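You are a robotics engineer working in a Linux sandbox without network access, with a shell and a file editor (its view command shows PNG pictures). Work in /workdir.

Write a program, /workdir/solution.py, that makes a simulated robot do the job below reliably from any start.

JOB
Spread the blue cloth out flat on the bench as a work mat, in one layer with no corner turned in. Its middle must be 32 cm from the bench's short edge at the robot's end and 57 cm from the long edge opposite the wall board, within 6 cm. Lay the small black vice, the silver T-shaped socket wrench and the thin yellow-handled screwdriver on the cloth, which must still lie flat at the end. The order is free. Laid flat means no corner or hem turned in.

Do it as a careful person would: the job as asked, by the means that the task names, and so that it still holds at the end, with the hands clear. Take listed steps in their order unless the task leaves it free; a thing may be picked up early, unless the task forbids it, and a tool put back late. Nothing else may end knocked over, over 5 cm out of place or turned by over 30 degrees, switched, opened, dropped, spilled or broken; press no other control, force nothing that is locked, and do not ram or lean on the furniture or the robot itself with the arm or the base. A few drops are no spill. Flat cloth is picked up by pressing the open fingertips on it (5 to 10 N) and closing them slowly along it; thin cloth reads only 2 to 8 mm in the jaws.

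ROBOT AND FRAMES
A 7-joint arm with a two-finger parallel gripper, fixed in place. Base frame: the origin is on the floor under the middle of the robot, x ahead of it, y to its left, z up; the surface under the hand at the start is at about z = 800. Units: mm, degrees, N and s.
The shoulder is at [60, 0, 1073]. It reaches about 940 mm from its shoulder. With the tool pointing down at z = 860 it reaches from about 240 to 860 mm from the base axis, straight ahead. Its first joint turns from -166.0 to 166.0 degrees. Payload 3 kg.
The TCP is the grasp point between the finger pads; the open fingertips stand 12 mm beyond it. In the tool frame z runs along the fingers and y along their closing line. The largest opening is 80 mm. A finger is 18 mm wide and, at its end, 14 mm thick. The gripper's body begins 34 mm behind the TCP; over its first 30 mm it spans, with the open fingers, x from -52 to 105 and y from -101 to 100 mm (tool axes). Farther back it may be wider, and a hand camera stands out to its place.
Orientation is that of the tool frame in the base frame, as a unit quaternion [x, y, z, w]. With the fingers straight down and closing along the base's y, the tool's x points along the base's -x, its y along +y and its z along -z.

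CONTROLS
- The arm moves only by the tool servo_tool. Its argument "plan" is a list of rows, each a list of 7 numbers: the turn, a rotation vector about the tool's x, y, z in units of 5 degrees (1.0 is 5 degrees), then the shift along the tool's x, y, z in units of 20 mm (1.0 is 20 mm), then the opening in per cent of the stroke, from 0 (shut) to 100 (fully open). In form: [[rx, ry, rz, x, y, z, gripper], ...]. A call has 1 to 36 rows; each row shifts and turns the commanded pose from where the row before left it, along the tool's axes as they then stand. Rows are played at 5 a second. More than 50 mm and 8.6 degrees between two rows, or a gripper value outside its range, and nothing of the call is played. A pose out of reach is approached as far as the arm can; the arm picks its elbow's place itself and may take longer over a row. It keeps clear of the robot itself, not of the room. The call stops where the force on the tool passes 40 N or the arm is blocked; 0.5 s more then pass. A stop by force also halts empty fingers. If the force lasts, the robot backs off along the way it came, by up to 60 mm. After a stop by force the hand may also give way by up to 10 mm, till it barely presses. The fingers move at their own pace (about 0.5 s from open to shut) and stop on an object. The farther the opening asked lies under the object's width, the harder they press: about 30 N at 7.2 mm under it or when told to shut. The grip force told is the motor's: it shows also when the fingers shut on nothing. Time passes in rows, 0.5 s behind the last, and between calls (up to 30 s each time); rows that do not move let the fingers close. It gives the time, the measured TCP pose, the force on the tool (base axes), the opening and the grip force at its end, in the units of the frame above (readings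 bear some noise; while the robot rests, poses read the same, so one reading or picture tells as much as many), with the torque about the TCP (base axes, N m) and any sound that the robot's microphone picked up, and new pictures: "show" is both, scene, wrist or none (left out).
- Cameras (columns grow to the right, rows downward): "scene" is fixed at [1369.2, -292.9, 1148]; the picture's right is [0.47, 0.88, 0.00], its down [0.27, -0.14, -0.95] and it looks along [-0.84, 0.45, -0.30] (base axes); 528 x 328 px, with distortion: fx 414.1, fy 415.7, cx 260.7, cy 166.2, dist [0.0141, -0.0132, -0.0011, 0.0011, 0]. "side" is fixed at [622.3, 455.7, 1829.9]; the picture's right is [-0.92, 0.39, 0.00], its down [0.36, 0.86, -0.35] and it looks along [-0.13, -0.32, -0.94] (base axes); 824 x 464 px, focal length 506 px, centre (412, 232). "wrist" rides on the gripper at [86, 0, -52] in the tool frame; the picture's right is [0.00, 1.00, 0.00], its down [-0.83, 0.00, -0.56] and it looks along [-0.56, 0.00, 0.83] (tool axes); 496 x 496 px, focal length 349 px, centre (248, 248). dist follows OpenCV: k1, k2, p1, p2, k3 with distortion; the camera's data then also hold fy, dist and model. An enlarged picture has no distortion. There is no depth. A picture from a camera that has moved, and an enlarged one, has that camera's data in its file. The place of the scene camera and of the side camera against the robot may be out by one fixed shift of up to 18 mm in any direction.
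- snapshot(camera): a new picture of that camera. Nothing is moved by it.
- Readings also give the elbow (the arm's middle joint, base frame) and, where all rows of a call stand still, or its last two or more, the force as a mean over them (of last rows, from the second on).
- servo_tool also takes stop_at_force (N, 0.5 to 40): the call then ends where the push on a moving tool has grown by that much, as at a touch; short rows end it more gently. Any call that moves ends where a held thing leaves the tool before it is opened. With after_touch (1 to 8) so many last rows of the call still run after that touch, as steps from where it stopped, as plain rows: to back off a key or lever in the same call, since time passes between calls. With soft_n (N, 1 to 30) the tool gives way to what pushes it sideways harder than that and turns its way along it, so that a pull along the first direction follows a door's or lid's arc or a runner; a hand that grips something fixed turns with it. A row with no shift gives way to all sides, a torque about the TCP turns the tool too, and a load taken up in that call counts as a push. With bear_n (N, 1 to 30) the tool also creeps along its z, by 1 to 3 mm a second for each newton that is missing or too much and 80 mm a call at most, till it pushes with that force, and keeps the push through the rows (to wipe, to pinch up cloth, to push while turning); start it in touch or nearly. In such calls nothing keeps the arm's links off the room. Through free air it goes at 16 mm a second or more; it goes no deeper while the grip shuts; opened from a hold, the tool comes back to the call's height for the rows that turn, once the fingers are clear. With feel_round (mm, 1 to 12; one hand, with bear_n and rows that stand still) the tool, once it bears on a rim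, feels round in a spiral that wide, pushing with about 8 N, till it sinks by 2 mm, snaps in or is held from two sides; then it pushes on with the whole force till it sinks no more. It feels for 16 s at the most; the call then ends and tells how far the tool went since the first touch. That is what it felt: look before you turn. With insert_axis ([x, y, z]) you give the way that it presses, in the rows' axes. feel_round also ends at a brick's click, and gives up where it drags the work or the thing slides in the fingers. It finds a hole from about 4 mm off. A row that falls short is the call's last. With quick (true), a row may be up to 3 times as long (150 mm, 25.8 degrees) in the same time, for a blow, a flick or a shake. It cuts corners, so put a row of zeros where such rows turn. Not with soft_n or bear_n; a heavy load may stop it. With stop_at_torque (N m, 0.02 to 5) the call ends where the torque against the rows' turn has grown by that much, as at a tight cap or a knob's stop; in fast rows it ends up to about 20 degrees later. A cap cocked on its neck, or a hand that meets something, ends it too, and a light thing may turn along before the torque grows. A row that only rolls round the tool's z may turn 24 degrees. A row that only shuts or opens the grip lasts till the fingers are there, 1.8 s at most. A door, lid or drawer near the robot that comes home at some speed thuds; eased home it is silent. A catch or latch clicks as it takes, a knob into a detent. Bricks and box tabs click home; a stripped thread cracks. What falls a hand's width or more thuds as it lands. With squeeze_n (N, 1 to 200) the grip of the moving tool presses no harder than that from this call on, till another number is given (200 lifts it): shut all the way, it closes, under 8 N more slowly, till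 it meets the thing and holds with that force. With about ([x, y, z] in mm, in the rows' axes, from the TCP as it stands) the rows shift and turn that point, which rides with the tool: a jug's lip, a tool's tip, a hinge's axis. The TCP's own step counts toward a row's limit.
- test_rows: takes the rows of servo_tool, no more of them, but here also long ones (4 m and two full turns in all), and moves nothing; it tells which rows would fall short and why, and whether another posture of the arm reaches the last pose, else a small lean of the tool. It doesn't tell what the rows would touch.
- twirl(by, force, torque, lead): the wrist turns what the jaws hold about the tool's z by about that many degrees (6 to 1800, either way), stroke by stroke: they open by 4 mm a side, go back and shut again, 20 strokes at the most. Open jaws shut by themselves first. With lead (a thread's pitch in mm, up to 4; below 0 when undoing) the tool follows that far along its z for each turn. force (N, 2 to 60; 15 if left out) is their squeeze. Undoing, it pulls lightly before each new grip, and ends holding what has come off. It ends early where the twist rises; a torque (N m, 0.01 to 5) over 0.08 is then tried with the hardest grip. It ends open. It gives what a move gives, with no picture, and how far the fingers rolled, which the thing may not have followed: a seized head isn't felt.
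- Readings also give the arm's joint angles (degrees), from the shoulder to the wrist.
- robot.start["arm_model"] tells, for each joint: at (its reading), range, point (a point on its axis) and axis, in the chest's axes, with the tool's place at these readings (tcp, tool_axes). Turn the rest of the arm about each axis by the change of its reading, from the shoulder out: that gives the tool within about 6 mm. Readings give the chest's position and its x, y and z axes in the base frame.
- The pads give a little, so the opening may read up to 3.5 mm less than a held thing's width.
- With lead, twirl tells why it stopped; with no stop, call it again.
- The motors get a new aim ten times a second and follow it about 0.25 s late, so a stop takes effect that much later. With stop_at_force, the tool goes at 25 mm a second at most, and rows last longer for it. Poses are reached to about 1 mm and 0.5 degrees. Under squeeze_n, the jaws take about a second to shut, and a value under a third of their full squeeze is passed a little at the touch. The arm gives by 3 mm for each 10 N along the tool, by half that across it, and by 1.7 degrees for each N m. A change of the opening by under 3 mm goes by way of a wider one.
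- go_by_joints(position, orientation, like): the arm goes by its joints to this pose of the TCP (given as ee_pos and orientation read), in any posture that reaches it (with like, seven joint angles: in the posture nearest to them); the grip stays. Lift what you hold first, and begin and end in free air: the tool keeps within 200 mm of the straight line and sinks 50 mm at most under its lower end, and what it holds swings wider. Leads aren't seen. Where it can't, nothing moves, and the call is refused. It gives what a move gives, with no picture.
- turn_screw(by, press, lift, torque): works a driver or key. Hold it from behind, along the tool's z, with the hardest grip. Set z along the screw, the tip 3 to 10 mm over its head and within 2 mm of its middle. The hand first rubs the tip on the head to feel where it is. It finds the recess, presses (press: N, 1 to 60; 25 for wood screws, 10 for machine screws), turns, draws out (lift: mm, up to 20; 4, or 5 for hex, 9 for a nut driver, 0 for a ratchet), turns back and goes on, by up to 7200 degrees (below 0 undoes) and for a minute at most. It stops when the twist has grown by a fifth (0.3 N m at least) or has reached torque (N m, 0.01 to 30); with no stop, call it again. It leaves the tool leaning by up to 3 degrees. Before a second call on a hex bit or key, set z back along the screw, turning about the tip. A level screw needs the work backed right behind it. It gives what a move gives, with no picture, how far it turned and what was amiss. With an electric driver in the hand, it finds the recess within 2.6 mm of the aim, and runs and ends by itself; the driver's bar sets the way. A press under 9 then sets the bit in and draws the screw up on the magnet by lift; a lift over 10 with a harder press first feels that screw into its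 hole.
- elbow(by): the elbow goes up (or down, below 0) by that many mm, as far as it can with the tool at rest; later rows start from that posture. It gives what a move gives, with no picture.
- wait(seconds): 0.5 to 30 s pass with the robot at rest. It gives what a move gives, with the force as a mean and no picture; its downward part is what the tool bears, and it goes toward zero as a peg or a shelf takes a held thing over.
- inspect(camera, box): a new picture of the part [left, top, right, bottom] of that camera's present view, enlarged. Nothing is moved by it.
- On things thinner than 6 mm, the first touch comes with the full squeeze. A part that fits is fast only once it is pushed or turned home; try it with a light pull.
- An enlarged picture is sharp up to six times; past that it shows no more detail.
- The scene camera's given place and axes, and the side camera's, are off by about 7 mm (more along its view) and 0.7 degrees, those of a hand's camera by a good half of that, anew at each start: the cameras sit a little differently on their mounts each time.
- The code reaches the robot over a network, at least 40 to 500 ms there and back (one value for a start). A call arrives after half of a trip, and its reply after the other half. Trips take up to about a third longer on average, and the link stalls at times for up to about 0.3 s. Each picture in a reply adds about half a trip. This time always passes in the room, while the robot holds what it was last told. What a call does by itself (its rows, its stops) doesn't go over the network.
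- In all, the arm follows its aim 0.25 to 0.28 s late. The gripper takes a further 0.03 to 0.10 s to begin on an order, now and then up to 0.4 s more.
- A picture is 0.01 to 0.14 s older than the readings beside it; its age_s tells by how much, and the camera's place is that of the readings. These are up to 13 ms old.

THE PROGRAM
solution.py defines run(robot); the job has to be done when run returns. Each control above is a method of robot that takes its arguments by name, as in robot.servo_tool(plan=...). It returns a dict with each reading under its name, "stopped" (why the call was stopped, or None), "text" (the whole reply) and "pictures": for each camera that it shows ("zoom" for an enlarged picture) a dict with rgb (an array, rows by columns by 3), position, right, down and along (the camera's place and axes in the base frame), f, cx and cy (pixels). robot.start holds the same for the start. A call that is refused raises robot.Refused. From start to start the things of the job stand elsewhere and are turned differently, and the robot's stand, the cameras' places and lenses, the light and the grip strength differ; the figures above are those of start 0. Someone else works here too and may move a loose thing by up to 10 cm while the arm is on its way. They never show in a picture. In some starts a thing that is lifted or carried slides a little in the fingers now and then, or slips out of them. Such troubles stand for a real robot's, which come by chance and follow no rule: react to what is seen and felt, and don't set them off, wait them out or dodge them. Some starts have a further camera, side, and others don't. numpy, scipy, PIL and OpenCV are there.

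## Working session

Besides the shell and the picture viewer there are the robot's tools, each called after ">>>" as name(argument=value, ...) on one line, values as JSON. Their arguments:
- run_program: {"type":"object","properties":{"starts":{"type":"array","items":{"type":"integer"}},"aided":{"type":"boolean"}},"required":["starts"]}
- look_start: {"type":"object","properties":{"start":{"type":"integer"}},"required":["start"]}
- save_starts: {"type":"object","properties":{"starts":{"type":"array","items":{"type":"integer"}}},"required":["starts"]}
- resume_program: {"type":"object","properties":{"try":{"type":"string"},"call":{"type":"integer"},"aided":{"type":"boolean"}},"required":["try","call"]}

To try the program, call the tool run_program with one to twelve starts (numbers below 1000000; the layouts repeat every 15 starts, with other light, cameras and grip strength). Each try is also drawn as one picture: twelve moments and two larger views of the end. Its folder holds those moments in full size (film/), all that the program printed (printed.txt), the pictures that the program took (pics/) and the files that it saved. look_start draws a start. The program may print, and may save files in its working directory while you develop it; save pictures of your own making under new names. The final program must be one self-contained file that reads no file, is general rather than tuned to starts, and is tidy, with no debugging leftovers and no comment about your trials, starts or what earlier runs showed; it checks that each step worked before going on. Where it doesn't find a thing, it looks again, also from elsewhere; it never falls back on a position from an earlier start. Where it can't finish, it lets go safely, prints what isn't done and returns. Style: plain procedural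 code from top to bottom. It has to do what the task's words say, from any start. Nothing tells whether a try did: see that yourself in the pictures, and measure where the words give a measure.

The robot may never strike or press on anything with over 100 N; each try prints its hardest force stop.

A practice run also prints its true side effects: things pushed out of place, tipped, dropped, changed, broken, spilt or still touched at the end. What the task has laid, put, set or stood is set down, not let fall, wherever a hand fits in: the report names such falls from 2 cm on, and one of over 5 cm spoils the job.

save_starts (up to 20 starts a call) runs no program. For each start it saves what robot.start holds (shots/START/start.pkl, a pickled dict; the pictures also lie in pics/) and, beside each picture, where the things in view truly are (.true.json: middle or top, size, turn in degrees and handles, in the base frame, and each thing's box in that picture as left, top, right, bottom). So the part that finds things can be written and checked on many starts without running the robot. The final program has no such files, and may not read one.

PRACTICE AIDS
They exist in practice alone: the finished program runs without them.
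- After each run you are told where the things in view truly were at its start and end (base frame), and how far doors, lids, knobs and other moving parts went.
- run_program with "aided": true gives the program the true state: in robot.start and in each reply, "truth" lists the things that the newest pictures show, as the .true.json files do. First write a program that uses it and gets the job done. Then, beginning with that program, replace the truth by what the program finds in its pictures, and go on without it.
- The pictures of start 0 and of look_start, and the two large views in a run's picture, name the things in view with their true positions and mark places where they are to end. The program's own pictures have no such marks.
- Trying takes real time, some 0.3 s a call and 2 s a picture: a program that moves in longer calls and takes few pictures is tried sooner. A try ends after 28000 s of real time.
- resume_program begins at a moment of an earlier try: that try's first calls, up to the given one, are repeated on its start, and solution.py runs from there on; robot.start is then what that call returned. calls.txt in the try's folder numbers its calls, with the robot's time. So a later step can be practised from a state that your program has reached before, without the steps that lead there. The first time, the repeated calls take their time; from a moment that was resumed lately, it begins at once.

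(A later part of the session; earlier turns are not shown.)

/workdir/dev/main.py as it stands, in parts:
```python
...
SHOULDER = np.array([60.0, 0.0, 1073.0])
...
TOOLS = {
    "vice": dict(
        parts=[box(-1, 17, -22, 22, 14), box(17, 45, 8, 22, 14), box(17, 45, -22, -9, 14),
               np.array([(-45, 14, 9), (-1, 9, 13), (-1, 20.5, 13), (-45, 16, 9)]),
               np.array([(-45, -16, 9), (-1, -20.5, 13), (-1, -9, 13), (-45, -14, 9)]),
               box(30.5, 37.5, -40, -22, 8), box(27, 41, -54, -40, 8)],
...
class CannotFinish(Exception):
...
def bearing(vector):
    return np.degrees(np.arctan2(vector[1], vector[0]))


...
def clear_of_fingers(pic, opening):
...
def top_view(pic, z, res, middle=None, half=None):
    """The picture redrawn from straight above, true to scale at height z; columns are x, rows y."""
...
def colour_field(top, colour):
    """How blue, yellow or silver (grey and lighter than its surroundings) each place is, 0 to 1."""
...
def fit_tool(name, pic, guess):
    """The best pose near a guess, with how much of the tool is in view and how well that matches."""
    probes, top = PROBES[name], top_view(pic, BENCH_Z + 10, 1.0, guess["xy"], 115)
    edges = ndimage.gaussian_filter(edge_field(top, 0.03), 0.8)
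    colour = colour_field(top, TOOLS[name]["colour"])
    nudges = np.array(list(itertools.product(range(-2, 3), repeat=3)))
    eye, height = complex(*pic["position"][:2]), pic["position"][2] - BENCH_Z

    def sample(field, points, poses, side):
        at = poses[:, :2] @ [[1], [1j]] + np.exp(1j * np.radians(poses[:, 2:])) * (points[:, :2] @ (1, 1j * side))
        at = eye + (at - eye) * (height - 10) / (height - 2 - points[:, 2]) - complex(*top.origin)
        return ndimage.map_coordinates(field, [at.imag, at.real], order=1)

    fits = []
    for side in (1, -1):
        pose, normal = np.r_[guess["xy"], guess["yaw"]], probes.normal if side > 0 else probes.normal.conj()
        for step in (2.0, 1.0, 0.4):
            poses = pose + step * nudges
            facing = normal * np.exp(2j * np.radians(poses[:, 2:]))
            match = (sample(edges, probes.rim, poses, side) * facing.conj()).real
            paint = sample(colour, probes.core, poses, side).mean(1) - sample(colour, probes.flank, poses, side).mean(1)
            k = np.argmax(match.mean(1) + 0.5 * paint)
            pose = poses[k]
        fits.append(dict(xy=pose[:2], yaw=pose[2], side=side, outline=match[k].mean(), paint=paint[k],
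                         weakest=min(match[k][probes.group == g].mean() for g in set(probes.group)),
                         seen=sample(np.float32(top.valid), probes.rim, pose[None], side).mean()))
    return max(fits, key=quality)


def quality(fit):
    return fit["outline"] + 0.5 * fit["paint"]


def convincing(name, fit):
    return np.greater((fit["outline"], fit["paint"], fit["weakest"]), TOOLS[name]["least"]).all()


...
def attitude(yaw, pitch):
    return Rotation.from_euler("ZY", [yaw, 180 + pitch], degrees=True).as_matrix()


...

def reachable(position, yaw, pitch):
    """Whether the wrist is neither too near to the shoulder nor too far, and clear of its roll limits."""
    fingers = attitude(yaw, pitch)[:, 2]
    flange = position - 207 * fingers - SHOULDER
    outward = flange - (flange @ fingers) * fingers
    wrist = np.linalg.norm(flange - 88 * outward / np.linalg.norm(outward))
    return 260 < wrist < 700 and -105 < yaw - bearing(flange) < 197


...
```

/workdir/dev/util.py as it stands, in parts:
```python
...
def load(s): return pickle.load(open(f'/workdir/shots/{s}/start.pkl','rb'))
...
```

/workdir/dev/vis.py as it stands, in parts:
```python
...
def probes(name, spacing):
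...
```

View /workdir/runs/006_start4/film.png

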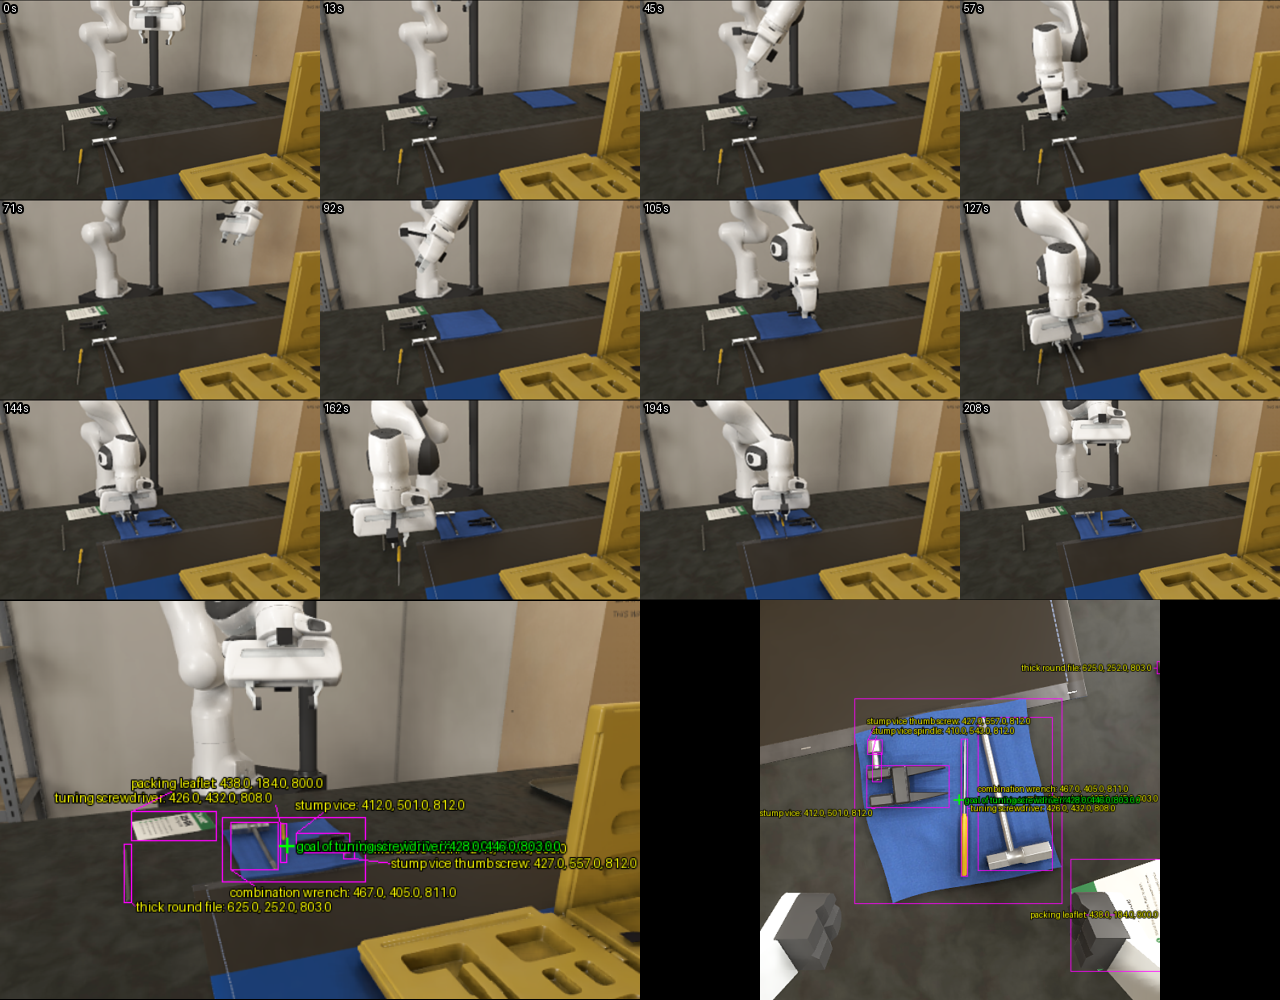

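```bash
cd /workdir/runs/006_start4; cut -c1-210 log.txt | grep -v 'choose_target' | head -330
```

```text
   0.0  . start 0  [338.2, 446.0, 1080.6] F [0.8, 0.4, -0.1] w 79.8 J [58, -4, 0, 122, 0, 62, 58]  
   0.0     pic 0
   0.0  > survey 
   3.0    . servo_tool 11  [225.1, 404.5, 1116.7] F [-0.1, -0.1, 0.0] w 79.8 J [63, -5, 4, 115, 3, 95, 5]  
   3.0       pic 1
   5.6    . servo_tool 7  [386.7, 384.9, 1214.9] F [0.0, 0.6, 0.1] w 79.8 J [52, 8, -4, 85, 2, 112, 4]  
   5.6       pic 2
   9.2    . servo_tool 11  [33.3, 575.2, 1201.8] F [-0.9, 0.4, 0.1] w 79.8 J [78, 12, 13, 83, 7, 98, 37]  
   9.2       pic 3
  12.4    . servo_tool 11  [375.5, 372.6, 1188.2] F [0.6, -0.4, 0.6] w 79.8 J [52, 4, -4, 94, 2, 107, 4]  
  12.4       pic 4
  15.9    . servo_tool 12  [649.6, 58.8, 1187.4] F [0.0, -1.2, 0.3] w 79.8 J [27, 26, -25, 66, -2, 112, -33]  
  15.9       pic 5
  18.1    . servo_tool 5  [638.0, 149.9, 1198.1] F [-0.5, -1.0, 0.2] w 79.8 J [33, 19, -21, 73, 1, 103, -23]  
  18.1       pic 6
  24.2    . servo_tool 25  [570.5, 386.3, 1175.0] F [-0.2, 0.7, -0.4] w 79.8 J [42, -2, -5, 118, -9, 30, -166]  
  24.2       pic 7
  24.2  goal [451.68622396 454.66514904] 45.00951385498047 mount [ 1.7 -0.7  5.1 -0.1  0.3  0.1] {'name': 'bench left side', 'top': [453.0, 453.0, 800.0], 'size': [540.0, 580.0], 'yaw': 45.0}
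  24.2     = cloth {xy=(28.4,631.7) yaw=43.1 share=1.01} ERR 0/0 ('flat', array([7., 5., 1., 5.]))
  24.2     = vice {xy=(488.9,308.3) yaw=116.0 side=1 outline=0.67 paint=0.96 weakest=0.60 seen=1.00} ERR 1/1 
  24.2     = wrench {xy=(655.9,474.5) yaw=51.0 side=1 outline=0.87 paint=0.95 weakest=0.75 seen=1.00} ERR 2/0 
  24.2     = screwdriver {xy=(733.5,424.1) yaw=39.4 side=1 outline=0.86 paint=0.98 weakest=0.86 seen=1.00} ERR 2/1 
  24.2  > count_try  move the vice out of the cloth's way
  24.2  > carry  vice 
  24.2    > choose_parking  vice (426.9,444.1)
  24.2    < choose_parking {xy=(531.7,294.7) yaw=135.0 side=1 outline=0.67 paint=0.96 weakest=0.60 seen=1.00}
  24.2    > choose_grasp  vice {xy=(531.7,294.7) yaw=135.0 side=1 outline=0.67 paint=0.96 weakest=0.60 seen=1.00}
  24.2    < choose_grasp {cost=-56.2 start=(485.9,314.6) end=(526.7,299.6) yaws=(116.0,135.0) pitch=0 grip=7 opening=66}
  24.2    > look_for  vice 116.0
  44.4      . servo_tool 14  [468.7, 345.0, 1011.4] F [-0.3, -0.4, -0.1] w 79.8 J [51, 9, -1, 116, -32, 72, -51]  
  44.4         pic 8
  44.4      > take_in  
  44.4         = cloth {xy=(28.4,631.7) yaw=43.1 share=1.01} ERR 0/0 ('flat', array([7., 5., 1., 5.]))
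  44.4         = vice {xy=(488.3,308.3) yaw=115.6 side=1 outline=0.70 paint=0.99 weakest=0.61 seen=1.00} ERR 1/1 
  44.4         = wrench {xy=(655.9,474.5) yaw=51.0 side=1 outline=0.87 paint=0.95 weakest=0.75 seen=1.00} ERR 2/0 
  44.4         = screwdriver {xy=(733.5,424.1) yaw=39.4 side=1 outline=0.86 paint=0.98 weakest=0.86 seen=1.00} ERR 2/1 
  44.4    < look_for {xy=(488.3,308.3) yaw=115.6 side=1 outline=0.70 paint=0.99 weakest=0.61 seen=1.00}
  44.4    > choose_parking  vice (426.9,444.1)
  44.4    < choose_parking {xy=(531.7,294.7) yaw=135.0 side=1 outline=0.70 paint=0.99 weakest=0.61 seen=1.00}
  44.4    > choose_grasp  vice {xy=(531.7,294.7) yaw=135.0 side=1 outline=0.70 paint=0.99 weakest=0.61 seen=1.00}
  44.4    < choose_grasp {cost=-59.3 start=(485.3,314.6) end=(526.7,299.6) yaws=(115.6,135.0) pitch=0 grip=7 opening=66}
  44.4    > pick_up  vice {cost=-59.3 start=(485.3,314.6) end=(526.7,299.6) yaws=(115.6,135.0) pitch=0 grip=7 opening=66}
  46.7      . servo_tool 5  [487.6, 315.6, 880.8] F [-0.8, 0.1, 0.4] w 66.1 J [36, 14, 1, 131, 0, 34, -79]  
  46.7         pic 9
  46.7      > still_there  vice
  46.7      < still_there True
  48.0      . servo_tool 1  [485.6, 315.9, 837.4] F [0.1, 0.1, -0.2] w 66.1 J [36, 20, 1, 131, 0, 29, -79]  
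  48.0      > feel_down  (485.3,314.6) 812.0
  51.4        . servo_tool 14 {'stop_at_force': 2.5} [483.4, 314.2, 812.4] F [-0.7, -0.4, 1.1] w 66.0 J [35, 23, 1, 131, -1, 26, -79] stopped in row 13: the force on the tool changed by as much as was ask 
  51.4      < feel_down 0.40
  52.5      . servo_tool 1  [486.0, 314.0, 813.4] F [0.4, 0.2, 0.6] w 66.1 J [35, 23, 1, 131, -1, 26, -78]  
  54.0      . servo_tool 2  [486.3, 314.2, 813.7] F [0.3, 0.1, -0.6] w 43.8 J [35, 23, 1, 131, -1, 26, -78]  
  55.5      . servo_tool 3  [483.7, 315.2, 850.8] F [0.6, -0.4, -2.3] w 43.8 J [35, 18, 2, 132, -1, 30, -78]  
  55.5         CHANGED stump vice [488.0, 309.0, 808.0] 25.0 -> [486.0, 310.0, 845.0] 25.0 0
  55.5    < pick_up True
  57.0    . servo_tool 3  [527.7, 300.8, 851.0] F [-0.4, -0.2, -2.4] w 43.8 J [28, 21, 4, 126, -3, 32, -100]  
  57.0       CHANGED stump vice [486.0, 310.0, 845.0] 25.0 -> [532.0, 297.0, 846.0] 45.0 1
  57.0    > put_down  (526.7,299.6)
  58.2      . servo_tool 2  [526.7, 298.4, 836.2] F [-0.1, -0.2, -1.8] w 43.8 J [28, 23, 4, 126, -4, 31, -100]  
  58.2         CHANGED stump vice [532.0, 297.0, 846.0] 45.0 -> [531.0, 295.0, 831.0] 45.0 0
  58.2      > feel_down  (526.7,299.6) 813.7
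  61.5        . servo_tool 13 {'stop_at_force': 2.5} [526.2, 299.0, 813.7] F [0.2, 0.5, -2.9] w 43.8 J [28, 26, 4, 126, -4, 28, -100] stopped in row 12: the force on the tool changed by as much as was ask 
  61.5           CHANGED stump vice [531.0, 295.0, 831.0] 45.0 -> [530.0, 295.0, 808.0] 45.0 0
  61.5      < feel_down 0.00
  63.0      . servo_tool 2  [525.9, 300.0, 814.1] F [-0.5, 0.1, 0.3] w 55.7 J [28, 26, 4, 126, -4, 28, -100]  
  63.0    < put_down True
  64.5    . servo_tool 3  [525.6, 296.7, 875.1] F [0.1, 0.3, -1.2] w 55.7 J [27, 18, 6, 127, -3, 36, -101]  
  64.5  > look_for  vice
  66.8    . servo_tool 7  [501.5, 325.7, 1006.4] F [-0.1, -0.8, -0.5] w 79.9 J [43, 6, 2, 124, -42, 58, -64]  
  66.8       pic 10
  66.8    > take_in  
  66.8       = cloth {xy=(28.4,631.7) yaw=43.1 share=1.01} ERR 0/0 ('flat', array([7., 5., 1., 5.]))
  66.8       = vice {xy=(530.5,294.5) yaw=135.0 side=1 outline=0.68 paint=1.00 weakest=0.59 seen=1.00} ERR 1/0 
  66.8       = wrench {xy=(655.9,474.5) yaw=51.0 side=1 outline=0.87 paint=0.95 weakest=0.75 seen=1.00} ERR 2/0 
  66.8       = screwdriver {xy=(733.5,424.1) yaw=39.4 side=1 outline=0.86 paint=0.98 weakest=0.86 seen=1.00} ERR 2/1 
  66.8  < look_for {xy=(530.5,294.5) yaw=135.0 side=1 outline=0.68 paint=1.00 weakest=0.59 seen=1.00}
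  66.8  > look_for  cloth 135.0
  71.1    . servo_tool 15  [27.1, 637.3, 1056.8] F [-0.7, 0.6, -1.4] w 79.9 J [80, 33, 25, 75, -26, 97, -30]  
  71.1       pic 11
  71.1    > take_in  
  71.1       = cloth {xy=(27.8,631.5) yaw=43.2 share=1.01} ERR 1/0 ('flat', array([7., 5., 2., 4.]))
  71.1       = vice {xy=(530.5,294.5) yaw=135.0 side=1 outline=0.68 paint=1.00 weakest=0.59 seen=1.00} ERR 1/0 
  71.1       = wrench {xy=(655.9,474.5) yaw=51.0 side=1 outline=0.87 paint=0.95 weakest=0.75 seen=1.00} ERR 2/0 
  71.1       = screwdriver {xy=(733.5,424.1) yaw=39.4 side=1 outline=0.86 paint=0.98 weakest=0.86 seen=1.00} ERR 2/1 
  71.1  < look_for {xy=(27.8,631.5) yaw=43.2 share=1.01}
  71.1  > count_try  lay the cloth flat in its place
  71.1  > slide_cloth  (426.9,444.1)
  73.4    . servo_tool 5  [90.3, 585.9, 898.8] F [0.3, 0.4, -0.3] w 79.9 J [61, 22, 27, 119, -15, 42, -36]  
  73.4       pic 12
  73.4    > cloth_unmoved 
  73.4    < cloth_unmoved True
  74.9    . servo_tool 2  [92.2, 583.6, 839.8] F [0.1, -0.3, 0.2] w 79.9 J [63, 29, 24, 119, -20, 36, -33]  
  74.9    > feel_down  (90.9,586.4) 816.0
  78.1      . servo_tool 13 {'stop_at_force': 2.5} [90.1, 587.7, 816.7] F [-1.0, 0.0, 1.6] w 79.9 J [64, 32, 23, 118, -21, 34, -32] stopped in row 11: the force on the tool changed by as much as was ask 
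  78.1         pic 13
  78.1    < feel_down 0.70
  78.1    > cloth_unmoved 
  78.1    < cloth_unmoved True
  85.1    . servo_tool 30 {'bear_n': 4} [491.3, 401.4, 816.2] F [-1.0, 0.4, 3.8] w 79.9 J [23, 32, 20, 118, -19, 33, -80]  
  85.1       CHANGED microfibre cloth [28.0, 633.0, 803.0] None -> [427.0, 446.0, 803.0] None None
  86.6    . servo_tool 3  [491.6, 402.7, 872.4] F [-0.3, 0.3, -0.2] w 79.9 J [21, 25, 23, 118, -16, 39, -81]  
  86.6  > look_for  cloth 135.0
  89.0    . servo_tool 7  [395.2, 475.8, 1049.3] F [0.3, -1.0, 0.1] w 79.9 J [43, 14, 24, 105, -38, 79, -55]  
  89.0       pic 14
  89.0    > take_in  
  89.0       = cloth {xy=(427.2,444.1) yaw=-44.9 share=1.01} ERR 1/0 ('flat', array([5., 7., 5., 2.]))
  89.0       = vice {xy=(530.9,295.1) yaw=135.0 side=1 outline=0.64 paint=0.89 weakest=0.48 seen=0.99} ERR 1/0 
  89.0       = wrench {xy=(655.9,474.5) yaw=51.0 side=1 outline=0.87 paint=0.95 weakest=0.75 seen=1.00} ERR 2/0 
  89.0       = screwdriver {xy=(733.5,424.1) yaw=39.4 side=1 outline=0.86 paint=0.98 weakest=0.86 seen=1.00} ERR 2/1 
  89.0  < look_for {xy=(427.2,444.1) yaw=-44.9 share=1.01}
  89.0  > next_tool 
  89.0  < next_tool vice
  89.0  > count_try  lay the vice on the cloth
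  89.0  > carry  vice 
  89.0    > choose_slot  vice
  89.0    < choose_slot {xy=(413.4,499.8) yaw=129.1 side=1 free=14.1}
  89.0    > choose_grasp  vice {xy=(413.4,499.8) yaw=129.1 side=1 free=14.1}
  89.0    < choose_grasp {cost=-59.8 start=(525.9,300.0) end=(409.0,505.2) yaws=(135.0,129.1) pitch=0 grip=7 opening=66}
  89.0    > look_for  vice 135.0
  91.8      . servo_tool 7  [502.8, 323.0, 1010.5] F [-0.6, -0.1, 0.3] w 79.9 J [30, 5, 16, 124, -43, 59, -64]  
  91.8         pic 15
  91.8      > take_in  
  91.8         = cloth {xy=(427.2,444.1) yaw=-44.9 share=1.01} ERR 1/0 ('flat', array([5., 7., 5., 2.]))
  91.8         = vice {xy=(530.5,295.1) yaw=134.6 side=1 outline=0.67 paint=0.99 weakest=0.57 seen=1.00} ERR 0/0 
  91.8         = wrench {xy=(655.9,474.5) yaw=51.0 side=1 outline=0.87 paint=0.95 weakest=0.75 seen=1.00} ERR 2/0 
  91.8         = screwdriver {xy=(733.5,424.1) yaw=39.4 side=1 outline=0.86 paint=0.98 weakest=0.86 seen=1.00} ERR 2/1 
  91.8    < look_for {xy=(530.5,295.1) yaw=134.6 side=1 outline=0.67 paint=0.99 weakest=0.57 seen=1.00}
  91.8    > choose_slot  vice
  91.8    < choose_slot {xy=(413.4,499.8) yaw=129.1 side=1 free=14.1}
  91.8    > choose_grasp  vice {xy=(413.4,499.8) yaw=129.1 side=1 free=14.1}
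  91.8    < choose_grasp {cost=-59.8 start=(525.5,300.0) end=(409.0,505.2) yaws=(134.6,129.1) pitch=0 grip=7 opening=66}
  91.8    > pick_up  vice {cost=-59.8 start=(525.5,300.0) end=(409.0,505.2) yaws=(134.6,129.1) pitch=0 grip=7 opening=66}
  94.2      . servo_tool 5  [526.0, 299.8, 883.2] F [0.1, -0.3, 0.3] w 65.9 J [15, 18, 18, 126, -9, 37, -96]  
  94.2         pic 16
  94.2      > still_there  vice
  94.2      < still_there True
  95.5      . servo_tool 1  [524.0, 299.0, 838.8] F [0.8, -0.2, 0.9] w 65.9 J [16, 23, 16, 126, -12, 32, -93]  
  95.5      > feel_down  (525.5,300.0) 812.0
  98.8        . servo_tool 14 {'stop_at_force': 2.5} [526.7, 300.8, 812.4] F [0.5, -0.3, -0.3] w 65.9 J [17, 27, 15, 126, -14, 29, -92] stopped in row 12: the force on the tool changed by as much as was ask 
  98.8      < feel_down 0.40
  99.9      . servo_tool 1  [525.2, 300.4, 813.5] F [0.5, -0.2, 0.3] w 65.9 J [18, 27, 14, 125, -14, 29, -92]  
 101.3      . servo_tool 2  [525.2, 300.4, 813.5] F [0.8, 1.0, -0.6] w 43.9 J [18, 27, 14, 125, -14, 29, -92]  
 102.8      . servo_tool 3  [525.5, 300.3, 851.0] F [0.1, -0.2, -2.8] w 43.9 J [16, 22, 17, 126, -12, 33, -94]  
 102.8         CHANGED stump vice [530.0, 295.0, 808.0] 45.0 -> [530.0, 295.0, 845.0] 45.0 1
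 102.8    < pick_up True
 105.3    . servo_tool 8  [408.9, 503.7, 851.8] F [0.1, -0.4, -2.4] w 43.9 J [36, 30, 19, 113, -15, 39, -64]  
 105.3       CHANGED stump vice [530.0, 295.0, 845.0] 45.0 -> [413.0, 499.0, 846.0] 39.0 0
 105.3    > put_down  (409.0,505.2)
 106.4      . servo_tool 1  [410.4, 507.0, 838.8] F [-0.8, -0.1, -2.3] w 43.9 J [37, 32, 19, 112, -16, 38, -63]  
 106.4         CHANGED stump vice [413.0, 499.0, 846.0] 39.0 -> [415.0, 502.0, 833.0] 39.0 0
 106.4      > feel_down  (409.0,505.2) 817.5
 109.5        . servo_tool 12 {'stop_at_force': 2.5} [407.7, 506.1, 818.0] F [-0.1, 0.6, -1.1] w 43.9 J [38, 34, 18, 112, -17, 36, -62] stopped in row 11: the force on the tool changed by as much as was ask 
 109.5           CHANGED stump vice [415.0, 502.0, 833.0] 39.0 -> [412.0, 501.0, 813.0] 39.0 0
 109.5      < feel_down 0.50
 111.2      . servo_tool 2  [407.8, 506.3, 817.2] F [0.0, -1.3, 0.2] w 55.7 J [38, 34, 18, 112, -17, 36, -62]  
 111.2    < put_down True
 112.6    . servo_tool 3  [409.4, 505.7, 875.8] F [-0.7, -0.8, -0.2] w 55.8 J [36, 28, 21, 113, -14, 42, -64]  
 112.6  > look_for  cloth
 114.9    . servo_tool 7  [400.4, 475.2, 1045.7] F [-0.1, -0.1, 0.4] w 79.5 J [48, 16, 17, 102, -35, 81, -52]  
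 114.9       pic 17
 114.9    > take_in  
 114.9       = cloth {xy=(427.1,443.8) yaw=-44.9 share=1.01} ERR 2/0 ('flat', array([6., 8., 5., 1.]))
 114.9       = vice {xy=(412.2,500.9) yaw=128.7 side=1 outline=0.67 paint=0.99 weakest=0.61 seen=1.00} ERR 0/0 
 114.9       = wrench {xy=(655.9,474.5) yaw=51.0 side=1 outline=0.87 paint=0.95 weakest=0.75 seen=1.00} ERR 2/0 
 114.9       = screwdriver {xy=(733.5,424.1) yaw=39.4 side=1 outline=0.86 paint=0.98 weakest=0.86 seen=1.00} ERR 2/1 
 114.9  < look_for {xy=(427.1,443.8) yaw=-44.9 share=1.01}
 114.9  > next_tool 
 114.9    > choose_slot  wrench
 114.9    < choose_slot {xy=(462.4,410.0) yaw=45.1 side=1 free=15.8}
 114.9  < next_tool wrench
 114.9  > count_try  lay the wrench on the cloth
 114.9  > carry  wrench 
 114.9    > choose_slot  wrench
 114.9    < choose_slot {xy=(462.4,410.0) yaw=45.1 side=1 free=15.8}
 114.9    > choose_grasp  wrench {xy=(462.4,410.0) yaw=45.1 side=1 free=15.8}
 114.9    < choose_grasp {cost=-57.2 start=(633.9,447.3) end=(437.7,385.3) yaws=(51.0,45.1) pitch=0 grip=-35 opening=30}
 114.9    > look_for  wrench 51.0
 119.3      . servo_tool 14  [621.6, 448.6, 1010.2] F [-0.1, 0.3, 0.2] w 79.5 J [10, 25, 28, 110, -32, 16, -157]  
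 119.3         pic 18
 119.3      > take_in  
 119.3         = cloth {xy=(427.1,443.8) yaw=-44.9 share=1.01} ERR 2/0 ('flat', array([6., 8., 5., 1.]))
 119.3         = vice {xy=(412.2,500.9) yaw=128.7 side=1 outline=0.67 paint=0.99 weakest=0.61 seen=1.00} ERR 0/0 
 119.3         = wrench {xy=(656.3,474.9) yaw=50.6 side=1 outline=0.86 paint=0.99 weakest=0.79 seen=1.00} ERR 2/0 
 119.3         = screwdriver {xy=(733.9,425.1) yaw=39.4 side=1 outline=0.89 paint=0.96 weakest=0.86 seen=1.00} ERR 1/1 
 119.3    < look_for {xy=(656.3,474.9) yaw=50.6 side=1 outline=0.86 paint=0.99 weakest=0.79 seen=1.00}
 119.3    > choose_slot  wrench
 119.3    < choose_slot {xy=(462.4,410.0) yaw=45.1 side=1 free=15.8}
 119.3    > choose_grasp  wrench {xy=(462.4,410.0) yaw=45.1 side=1 free=15.8}
 119.3    < choose_grasp {cost=-59.4 start=(634.1,447.8) end=(437.7,385.3) yaws=(230.6,225.1) pitch=0 grip=-35 opening=30}
 119.3    > pick_up  wrench {cost=-59.4 start=(634.1,447.8) end=(437.7,385.3) yaws=(230.6,225.1) pitch=0 grip=-35 opening=30}
 121.7      . servo_tool 5  [635.2, 449.3, 882.6] F [-0.3, 0.1, 0.6] w 30.1 J [16, 49, 30, 80, -26, 58, -179]  
 121.7         pic 19
 121.7      > still_there  wrench
 121.7      < still_there True
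 123.0      . servo_tool 1  [633.5, 449.1, 840.0] F [0.0, 0.4, 0.2] w 30.1 J [17, 52, 28, 80, -28, 54, -178]  
 123.0      > feel_down  (634.1,447.8) 812.0
 126.7        . servo_tool 15 {'stop_at_force': 2.5} [635.2, 445.2, 812.5] F [0.2, -1.1, 1.6] w 30.2 J [17, 55, 28, 80, -28, 52, -179] stopped in row 14: the force on the tool changed by as much as was ask 
 126.7      < feel_down 0.50
 127.7      . servo_tool 1  [632.8, 447.8, 812.6] F [0.2, -0.2, 0.6] w 30.4 J [18, 55, 27, 80, -29, 53, -178]  
 129.2      . servo_tool 2  [634.0, 448.2, 812.6] F [0.0, -0.7, 1.0] w 6.8 J [18, 55, 27, 79, -29, 53, -178]  
 130.7      . servo_tool 3  [633.9, 448.6, 851.2] F [0.3, -0.1, -2.1] w 6.8 J [16, 51, 29, 80, -27, 56, -179]  
 130.7         CHANGED combination wrench [660.0, 469.0, 807.0] 51.0 -> [660.0, 470.0, 846.0] 51.0 3
 130.7    < pick_up True
 132.9    . servo_tool 7  [438.2, 381.7, 848.1] F [-0.6, -0.2, -0.9] w 6.8 J [8, 24, 36, 129, -26, 34, -162]  
 132.9       CHANGED combination wrench [660.0, 470.0, 846.0] 51.0 -> [466.0, 401.0, 843.0] 46.0 4
 132.9    > put_down  (437.7,385.3)
 134.1      . servo_tool 1  [436.9, 386.8, 839.9] F [-0.1, 0.1, -1.2] w 6.8 J [10, 26, 34, 128, -27, 33, -161]  
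 134.1         CHANGED combination wrench [466.0, 401.0, 843.0] 46.0 -> [465.0, 405.0, 834.0] 45.0 4
 134.1      > feel_down  (437.7,385.3) 816.6
 137.5        . servo_tool 13 {'stop_at_force': 2.5} [438.0, 386.9, 817.1] F [-0.5, -0.1, -0.4] w 6.8 J [11, 29, 32, 127, -30, 31, -159] stopped in row 13: the force on the tool changed by as much as was ask 
 137.5           CHANGED combination wrench [465.0, 405.0, 834.0] 45.0 -> [466.0, 405.0, 812.0] 45.0 4
 137.5      < feel_down 0.50
 143.5      . servo_tool 2  [438.3, 386.6, 816.9] F [1.0, -0.3, 1.1] w 19.2 J [11, 29, 32, 127, -30, 31, -159]  
 143.5    < put_down True
 145.0    . servo_tool 3  [438.4, 386.0, 873.3] F [-0.4, -0.2, -1.0] w 19.1 J [6, 22, 39, 129, -22, 36, -164]  
 145.0  > look_for  cloth
 147.3    . servo_tool 7  [395.9, 418.7, 1051.2] F [0.2, 1.4, 0.2] w 80.0 J [9, -14, 45, 146, 18, 10, -186]  
 147.3       pic 20
 147.3    > take_in  
 147.3       = cloth {xy=(427.2,444.4) yaw=-44.9 share=1.00} ERR 1/0 ('flat', array([5., 8., 6., 2.]))
 147.3       = vice {xy=(412.2,501.5) yaw=128.7 side=1 outline=0.71 paint=0.99 weakest=0.63 seen=1.00} ERR 1/0 
 147.3       = wrench {xy=(463.0,411.0) yaw=45.1 side=1 outline=0.88 paint=1.00 weakest=0.76 seen=1.00} ERR 2/0 
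 147.3       = screwdriver {xy=(733.9,425.1) yaw=39.4 side=1 outline=0.89 paint=0.96 weakest=0.86 seen=1.00} ERR 1/1 
 147.3  < look_for {xy=(427.2,444.4) yaw=-44.9 share=1.00}
 147.3  > next_tool 
 147.3    > choose_slot  screwdriver
 147.3    < choose_slot {xy=(430.8,434.7) yaw=33.1 side=1 free=16.9}
 147.3  < next_tool screwdriver
 147.3  > count_try  lay the screwdriver on the cloth
 147.3  > carry  screwdriver 
 147.3    > choose_slot  screwdriver
 147.3    < choose_slot {xy=(430.8,434.7) yaw=33.1 side=1 free=16.9}
 147.3    > choose_grasp  screwdriver {xy=(430.8,434.7) yaw=33.1 side=1 free=16.9}
 147.3    < choose_grasp {cost=-59.6 start=(706.9,402.9) end=(401.5,415.5) yaws=(219.4,213.1) pitch=0 grip=-35 opening=28}
 147.3    > look_for  screwdriver 219.4
 150.8      . servo_tool 9  [702.5, 390.6, 1005.3] F [0.1, 0.1, -0.3] w 80.0 J [2, 32, 32, 102, -25, 18, -174]  
 150.8         pic 21
 150.8      > take_in  
 150.8         = cloth {xy=(427.2,444.4) yaw=-44.9 share=1.00} ERR 1/0 ('flat', array([5., 8., 6., 2.]))
 150.8         = vice {xy=(412.2,501.5) yaw=128.7 side=1 outline=0.71 paint=0.99 weakest=0.63 seen=1.00} ERR 1/0 
 150.8         = wrench {xy=(463.0,411.0) yaw=45.1 side=1 outline=0.88 paint=1.00 weakest=0.76 seen=1.00} ERR 2/0 
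 150.8         = screwdriver {xy=(734.9,425.5) yaw=39.4 side=-1 outline=0.90 paint=0.99 weakest=0.88 seen=1.00} ERR 0/1 
 150.8    < look_for {xy=(734.9,425.5) yaw=39.4 side=-1 outline=0.90 paint=0.99 weakest=0.88 seen=1.00}
 150.8    > choose_slot  screwdriver
 150.8    < choose_slot {xy=(430.8,434.7) yaw=33.1 side=-1 free=16.9}
 150.8    > choose_grasp  screwdriver {xy=(430.8,434.7) yaw=33.1 side=-1 free=16.9}
 150.8    < choose_grasp {cost=-59.8 start=(707.9,403.3) end=(401.5,415.5) yaws=(219.4,213.1) pitch=0 grip=-35 opening=28}
 150.8    > pick_up  screwdriver {cost=-59.8 start=(707.9,403.3) end=(401.5,415.5) yaws=(219.4,213.1) pitch=0 grip=-35 opening=28}
 153.3      . servo_tool 5  [708.8, 408.7, 882.5] F [0.2, -0.6, 0.6] w 28.0 J [16, 56, 27, 65, -24, 64, -177]  
 153.3         pic 22
 153.3      > still_there  screwdriver
 153.3      < still_there True
 154.7      . servo_tool 1  [708.7, 403.5, 837.9] F [-0.5, -0.9, -0.8] w 28.0 J [16, 59, 26, 66, -26, 60, -177]  
 154.7         CHANGED tuning screwdriver [735.0, 425.0, 803.0] 40.0 -> [772.0, 463.0, 803.0] 39.0 23
 154.7      > feel_down  (707.9,403.3) 812.0
 158.2        . servo_tool 14 {'stop_at_force': 2.5} [706.0, 402.2, 812.4] F [1.1, 0.0, 0.7] w 28.0 J [16, 61, 25, 66, -26, 58, -176] stopped in row 13: the force on the tool changed by as much as was ask 
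 158.2      < feel_down 0.40
 159.3      . servo_tool 1  [707.4, 402.3, 812.7] F [0.0, 0.5, -0.3] w 28.0 J [16, 61, 25, 66, -26, 58, -177]  
 160.7      . servo_tool 2  [707.4, 402.5, 812.9] F [0.1, -0.2, -0.1] w 6.1 J [16, 61, 25, 66, -26, 58, -176]  
 162.2      . servo_tool 3  [707.9, 404.8, 850.9] F [-0.3, -0.1, -0.3] w 6.1 J [16, 58, 26, 66, -25, 61, -176]  
 162.2         CHANGED tuning screwdriver [772.0, 463.0, 803.0] 43.0 -> [773.0, 464.0, 841.0] 43.0 23
 162.2    < pick_up True
 165.3    . servo_tool 11  [404.7, 416.6, 848.5] F [0.1, 0.2, 0.4] w 6.1 J [15, 24, 34, 128, -25, 34, -145]  
 165.3       CHANGED tuning screwdriver [773.0, 464.0, 841.0] 43.0 -> [476.0, 469.0, 838.0] 37.0 23
 165.3    > put_down  (401.5,415.5)
 166.4      . servo_tool 1  [400.1, 415.2, 839.6] F [0.2, 0.0, -0.7] w 6.1 J [15, 25, 34, 129, -26, 32, -145]  
 166.4         CHANGED tuning screwdriver [476.0, 469.0, 838.0] 37.0 -> [471.0, 467.0, 829.0] 37.0 22
 166.4      > feel_down  (401.5,415.5) 816.9
 169.8        . servo_tool 13 {'stop_at_force': 2.5} [400.5, 415.4, 816.9] F [0.0, 0.9, 1.5] w 6.1 J [17, 28, 32, 128, -29, 30, -143] stopped in row 13: the force on the tool changed by as much as was ask 
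 169.8           CHANGED tuning screwdriver [471.0, 467.0, 829.0] 37.0 -> [471.0, 467.0, 808.0] 37.0 22
 169.8      < feel_down 0.00
 171.1      . servo_tool 2  [400.5, 415.3, 817.1] F [-0.2, -0.4, 0.1] w 17.6 J [17, 28, 31, 128, -29, 31, -142]  
 171.1    < put_down True
 172.5    . servo_tool 3  [400.4, 414.9, 874.8] F [0.0, -0.3, -0.9] w 17.5 J [12, 20, 38, 130, -21, 36, -148]  
 172.5  > look_for  cloth
 174.8    . servo_tool 7  [388.6, 422.9, 1048.1] F [0.4, -0.4, -0.4] w 80.0 J [11, -13, 41, 146, -13, 12, -147]  
 174.8       pic 23
 174.8    > take_in  
 174.8       = cloth None  
 174.8       = vice {xy=(412.2,500.9) yaw=128.7 side=1 outline=0.70 paint=1.00 weakest=0.62 seen=1.00} ERR 0/0 
 174.8       = wrench {xy=(462.6,410.6) yaw=45.1 side=1 outline=0.89 paint=1.00 weakest=0.75 seen=1.00} ERR 2/0 
 174.8       = screwdriver {xy=(471.3,466.4) yaw=36.6 side=1 outline=0.89 paint=0.95 weakest=0.88 seen=1.00} ERR 1/0 
 179.4    . servo_tool 12  [398.0, 473.0, 1137.3] F [0.4, -0.5, 0.5] w 80.0 J [-52, -26, 105, 100, -9, 78, -79]  
 179.4       pic 24
 179.4    > take_in  
 179.4       = cloth {xy=(427.5,443.9) yaw=-44.8 share=1.00} ERR 1/0 ('flat', array([5., 8., 6., 2.]))
 179.4       = vice {xy=(412.2,500.9) yaw=129.1 side=1 outline=0.65 paint=1.00 weakest=0.60 seen=1.00} ERR 0/0 
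 179.4       = wrench {xy=(463.0,410.6) yaw=45.1 side=1 outline=0.89 paint=1.00 weakest=0.77 seen=1.00} ERR 2/0 
 179.4       = screwdriver {xy=(471.3,466.4) yaw=36.6 side=1 outline=0.88 paint=0.94 weakest=0.87 seen=1.00} ERR 1/0 
 179.4  < look_for {xy=(427.5,443.9) yaw=-44.8 share=1.00}
 179.4  > next_tool 
 179.4    > choose_slot  screwdriver
 179.4    < choose_slot {xy=(427.0,432.2) yaw=33.2 side=1 free=17.6}
 179.4  < next_tool screwdriver
 179.4  > count_try  lay the screwdriver on the cloth
 179.4  > carry  screwdriver 
 179.4    > choose_slot  screwdriver
 179.4    < choose_slot {xy=(427.0,432.2) yaw=33.2 side=1 free=17.6}
 179.4    > choose_grasp  screwdriver {xy=(427.0,432.2) yaw=33.2 side=1 free=17.6}
 179.4    < choose_grasp {cost=-39.2 start=(418.3,427.1) end=(371.8,396.1) yaws=(216.6,213.2) pitch=0 grip=-66 opening=28}
 179.4    > look_for  screwdriver 216.6
 183.9      . servo_tool 13  [438.2, 442.0, 1009.7] F [-0.2, 0.0, 0.4] w 80.0 J [-23, 7, 69, 136, -53, 13, -124]  
 183.9         pic 25
 183.9      > take_in  
 183.9         = cloth {xy=(427.5,443.9) yaw=-44.8 share=1.00} ERR 1/0 ('flat', array([5., 8., 6., 2.]))
 183.9         = vice {xy=(412.2,501.3) yaw=129.5 side=1 outline=0.74 paint=0.99 weakest=0.67 seen=1.00} ERR 0/1 
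 183.9         = wrench {xy=(462.4,410.6) yaw=45.1 side=1 outline=0.87 paint=1.00 weakest=0.65 seen=0.98} ERR 1/0 
 183.9         = screwdriver {xy=(470.9,466.4) yaw=36.6 side=-1 outline=0.90 paint=0.96 weakest=0.88 seen=1.00} ERR 1/0 
 183.9    < look_for {xy=(470.9,466.4) yaw=36.6 side=-1 outline=0.90 paint=0.96 weakest=0.88 seen=1.00}
 183.9    > choose_slot  screwdriver
 183.9    < choose_slot {xy=(427.0,432.2) yaw=33.2 side=-1 free=17.6}
 183.9    > choose_grasp  screwdriver {xy=(427.0,432.2) yaw=33.2 side=-1 free=17.6}
 183.9    < choose_grasp {cost=-41.9 start=(417.9,427.1) end=(371.8,396.1) yaws=(216.6,213.2) pitch=0 grip=-66 opening=28}
 183.9    > pick_up  screwdriver {cost=-41.9 start=(417.9,427.1) end=(371.8,396.1) yaws=(216.6,213.2) pitch=0 grip=-66 opening=28}
 186.8      . servo_tool 5  [417.5, 425.9, 887.5] F [-0.2, -0.3, -0.5] w 28.5 J [-10, 34, 61, 124, -42, 47, -138]  
 186.8         pic 26
 186.8      > still_there  screwdriver
 186.8      < still_there True
 188.1      . servo_tool 1  [417.4, 425.7, 845.3] F [0.5, 0.7, 0.1] w 28.5 J [-5, 38, 55, 123, -47, 44, -136]  
 188.1      > feel_down  (417.9,427.1) 816.0
 191.5        . servo_tool 15 {'stop_at_force': 2.5} [418.1, 429.1, 816.7] F [1.1, -0.9, 2.2] w 28.5 J [-2, 41, 51, 121, -50, 42, -133] stopped in row 13: the force on the tool changed by as much as was ask 
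 191.5      < feel_down 0.70
 192.6      . servo_tool 1  [418.3, 426.4, 818.7] F [0.5, 0.1, 0.9] w 28.5 J [-2, 41, 51, 122, -50, 42, -133]  
 194.0      . servo_tool 2  [418.2, 426.7, 818.7] F [0.7, 0.4, 0.7] w 5.8 J [-2, 41, 51, 122, -50, 42, -133]  
 195.5      . servo_tool 3  [418.5, 426.7, 855.3] F [0.3, -0.1, -0.9] w 5.8 J [-6, 37, 56, 123, -46, 44, -136]  
 195.5         CHANGED tuning screwdriver [472.0, 466.0, 808.0] 36.0 -> [472.0, 467.0, 845.0] 37.0 22
 195.5    < pick_up True
 196.8    . servo_tool 2  [373.7, 397.3, 854.3] F [-0.2, -0.4, -0.3] w 5.8 J [-11, 31, 60, 133, -45, 39, -131]  
 196.8       CHANGED tuning screwdriver [472.0, 467.0, 845.0] 37.0 -> [429.0, 434.0, 844.0] 33.0 22
 196.8    > put_down  (371.8,396.1)
```

```bash
cd /workdir/dev; cat > v1.py <<'EOF'
import sys,pickle
from main import *
from mont import sheet
D=pickle.load(open('../runs/006_start4/views.pkl','rb'))
d=D[23];pic=dict(d['pic'],clear=clear_of_fingers(d['pic'],d['width']))
top=top_view(pic,804,1.0)
b=colour_field(top,'blue')
im=np.hstack([cv2.resize(pic['rgb'],(600,600)),cv2.resize(np.uint8(np.dstack([b*255,top.valid*100,b*255])),(600,600))])
cv2.imwrite('o.png',im[:,:,::-1])
EOF
python v1.py; grep -E "CHANGED|count_try|still_there" ../runs/006_start1/log.txt | cut -c1-160 | tail -32
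```

```text
  45.7  > count_try  lay the cloth flat in its place
  59.9       CHANGED microfibre cloth [-7.0, 597.0, 803.0] None -> [392.0, 408.0, 803.0] None None
  63.7  > count_try  lay the vice on the cloth
  69.2      > still_there  vice
  69.2      < still_there True
  78.7         CHANGED stump vice [495.0, 243.0, 808.0] 82.0 -> [494.0, 244.0, 846.0] 82.0 0
  81.4       CHANGED stump vice [494.0, 244.0, 846.0] 82.0 -> [382.0, 466.0, 844.0] 45.0 4
  82.5         CHANGED stump vice [382.0, 466.0, 844.0] 45.0 -> [383.0, 465.0, 834.0] 45.0 4
  85.1           CHANGED stump vice [383.0, 465.0, 834.0] 45.0 -> [383.0, 465.0, 818.0] 45.0 8
  88.0         CHANGED stump vice [383.0, 464.0, 817.0] 45.0 -> [383.0, 463.0, 812.0] 44.0 1
  91.8  > count_try  lay the wrench on the cloth
  98.3      > still_there  wrench
  98.3      < still_there True
 107.5         CHANGED combination wrench [625.0, 434.0, 807.0] 51.0 -> [624.0, 433.0, 845.0] 51.0 4
 109.8       CHANGED combination wrench [624.0, 433.0, 845.0] 51.0 -> [429.0, 366.0, 844.0] 45.0 4
 110.9         CHANGED combination wrench [429.0, 366.0, 844.0] 45.0 -> [428.0, 364.0, 834.0] 45.0 5
 114.3           CHANGED combination wrench [428.0, 364.0, 834.0] 45.0 -> [428.0, 366.0, 811.0] 45.0 4
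 119.9  > count_try  lay the screwdriver on the cloth
 128.7      > still_there  screwdriver
 128.7      < still_there True
 130.2         CHANGED tuning screwdriver [699.0, 390.0, 803.0] 40.0 -> [678.0, 336.0, 803.0] 39.0 23
 139.2  > count_try  lay the screwdriver on the cloth
 146.2      > still_there  screwdriver
 146.2      < still_there True
 155.2         CHANGED tuning screwdriver [679.0, 335.0, 804.0] 39.0 -> [678.0, 335.0, 842.0] 40.0 23
 158.1       CHANGED tuning screwdriver [678.0, 335.0, 842.0] 40.0 -> [393.0, 394.0, 842.0] 33.0 23
 159.2         CHANGED tuning screwdriver [393.0, 394.0, 842.0] 33.0 -> [394.0, 393.0, 829.0] 33.0 23
 162.4           CHANGED tuning screwdriver [394.0, 393.0, 829.0] 33.0 -> [395.0, 393.0, 808.0] 33.0 22
```

View /workdir/dev/o.png

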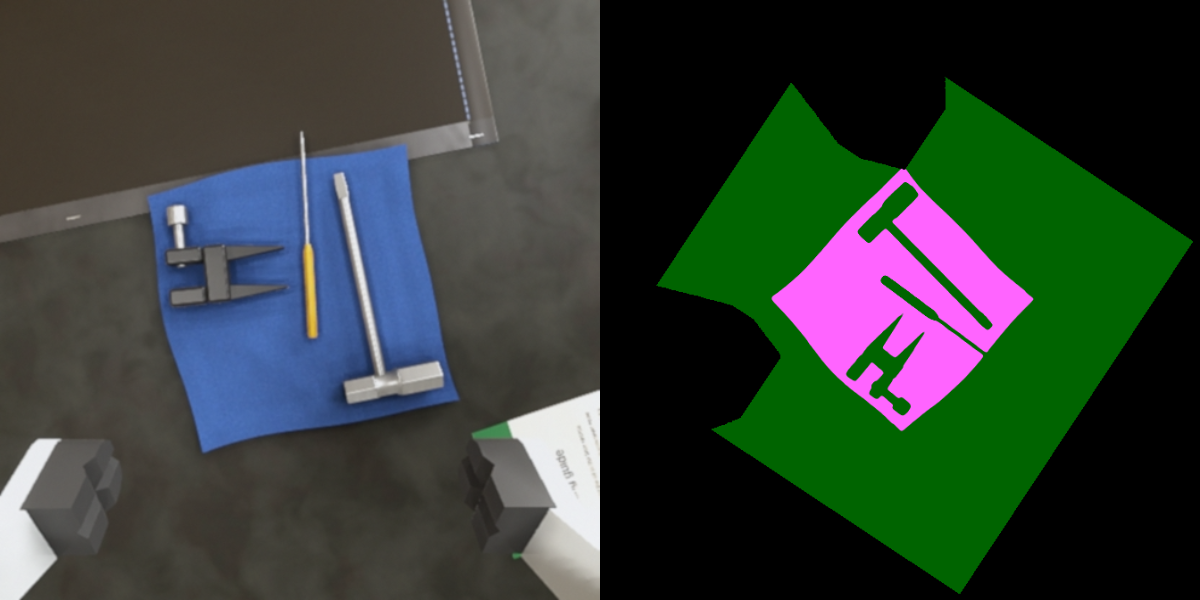

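```bash
cd /workdir/dev && python - <<'EOF'
s=open('main.py').read()
def rep(a,b,n=1):
    global s
    assert s.count(a)==n,(a,s.count(a))
    s=s.replace(a,b)
rep('''    """The best pose near a guess, with how much of the tool is in view and how well that matches."""''',
'''    """The best pose near a guess, with how much of the tool is in view and how well that part matches."""''')
rep('''    fits = []
    for side in (1, -1):''','''    def in_view(points, pose, side):
        return sample(np.float32(top.valid), points, pose[None], side)[0]

    def mean_seen(values, weights):
        return values @ weights / max(weights.sum(), 3)

    fits = []
    for side in (1, -1):''')
rep('''            paint = sample(colour, probes.core, poses, side).mean(1) - sample(colour, probes.flank, poses, side).mean(1)
            k = np.argmax(match.mean(1) + 0.5 * paint)
            pose = poses[k]
        fits.append(dict(xy=pose[:2], yaw=pose[2], side=side, outline=match[k].mean(), paint=paint[k],
                         weakest=min(match[k][probes.group == g].mean() for g in set(probes.group)),
                         seen=sample(np.float32(top.valid), probes.rim, pose[None], side).mean()))
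    return max(fits, key=quality)


def quality(fit):
    return fit["outline"] + 0.5 * fit["paint"]


def convincing(name, fit):
    return np.greater((fit["outline"], fit["paint"], fit["weakest"]), TOOLS[name]["least"]).all()
''','''            core, flank = sample(colour, probes.core, poses, side), sample(colour, probes.flank, poses, side)
            k = np.argmax(match.mean(1) + 0.5 * (core.mean(1) - flank.mean(1)))
            pose = poses[k]
        seen = in_view(probes.rim, pose, side)
        groups = [seen * (probes.group == group) for group in set(probes.group)]
        fits.append(dict(xy=pose[:2], yaw=pose[2], side=side, seen=seen.mean(), outline=mean_seen(match[k], seen),
                         paint=(mean_seen(core[k], in_view(probes.core, pose, side))
                                - mean_seen(flank[k], in_view(probes.flank, pose, side))),
                         weakest=min((mean_seen(match[k], group) for group in groups if group.sum() > 12), default=0)))
    return max(fits, key=quality)


def quality(fit):
    return fit["seen"] * (fit["outline"] + 0.5 * fit["paint"])


def convincing(name, fit):
    return fit["seen"] > 0.88 and np.greater((fit["outline"], fit["paint"], fit["weakest"]), TOOLS[name]["least"]).all()
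''')
rep('''def reachable(position, yaw, pitch):
    """Whether the wrist is neither too near to the shoulder nor too far, and clear of its roll limits."""
    fingers = attitude(yaw, pitch)[:, 2]
    flange = position - 207 * fingers - SHOULDER
    outward = flange - (flange @ fingers) * fingers
    wrist = np.linalg.norm(flange - 88 * outward / np.linalg.norm(outward))
    return 260 < wrist < 700 and -105 < yaw - bearing(flange) < 197
''','''def reachable(position, yaw, pitch, least_bend=8):
    """Whether the wrist is neither too near to the shoulder nor too far, and clear of its joints' limits."""
    fingers = attitude(yaw, pitch)[:, 2]
    flange = position - 207 * fingers - SHOULDER
    outward = flange - (flange @ fingers) * fingers
    wrist = flange - 88 * outward / np.linalg.norm(outward)
    span = np.linalg.norm(wrist)
    if not (260 < span < 703 and -105 < yaw - bearing(flange) < 197):
        return False
    forearm_dip = np.arccos((FOREARM ** 2 + span ** 2 - UPPER_ARM ** 2) / (2 * FOREARM * span))
    return np.degrees(np.arccos(-fingers @ wrist / span) * -1 + np.pi - forearm_dip) > least_bend
''')
open('main.py','w').write(s)
EOF
python - <<'EOF'
import numpy as np
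# J6 = 90 + el - beta - 12.1 + tilt ; angle(fingers, wrist dir) = 90 + el - tilt
print('check by hand')
EOF
```

```text
check by hand
```

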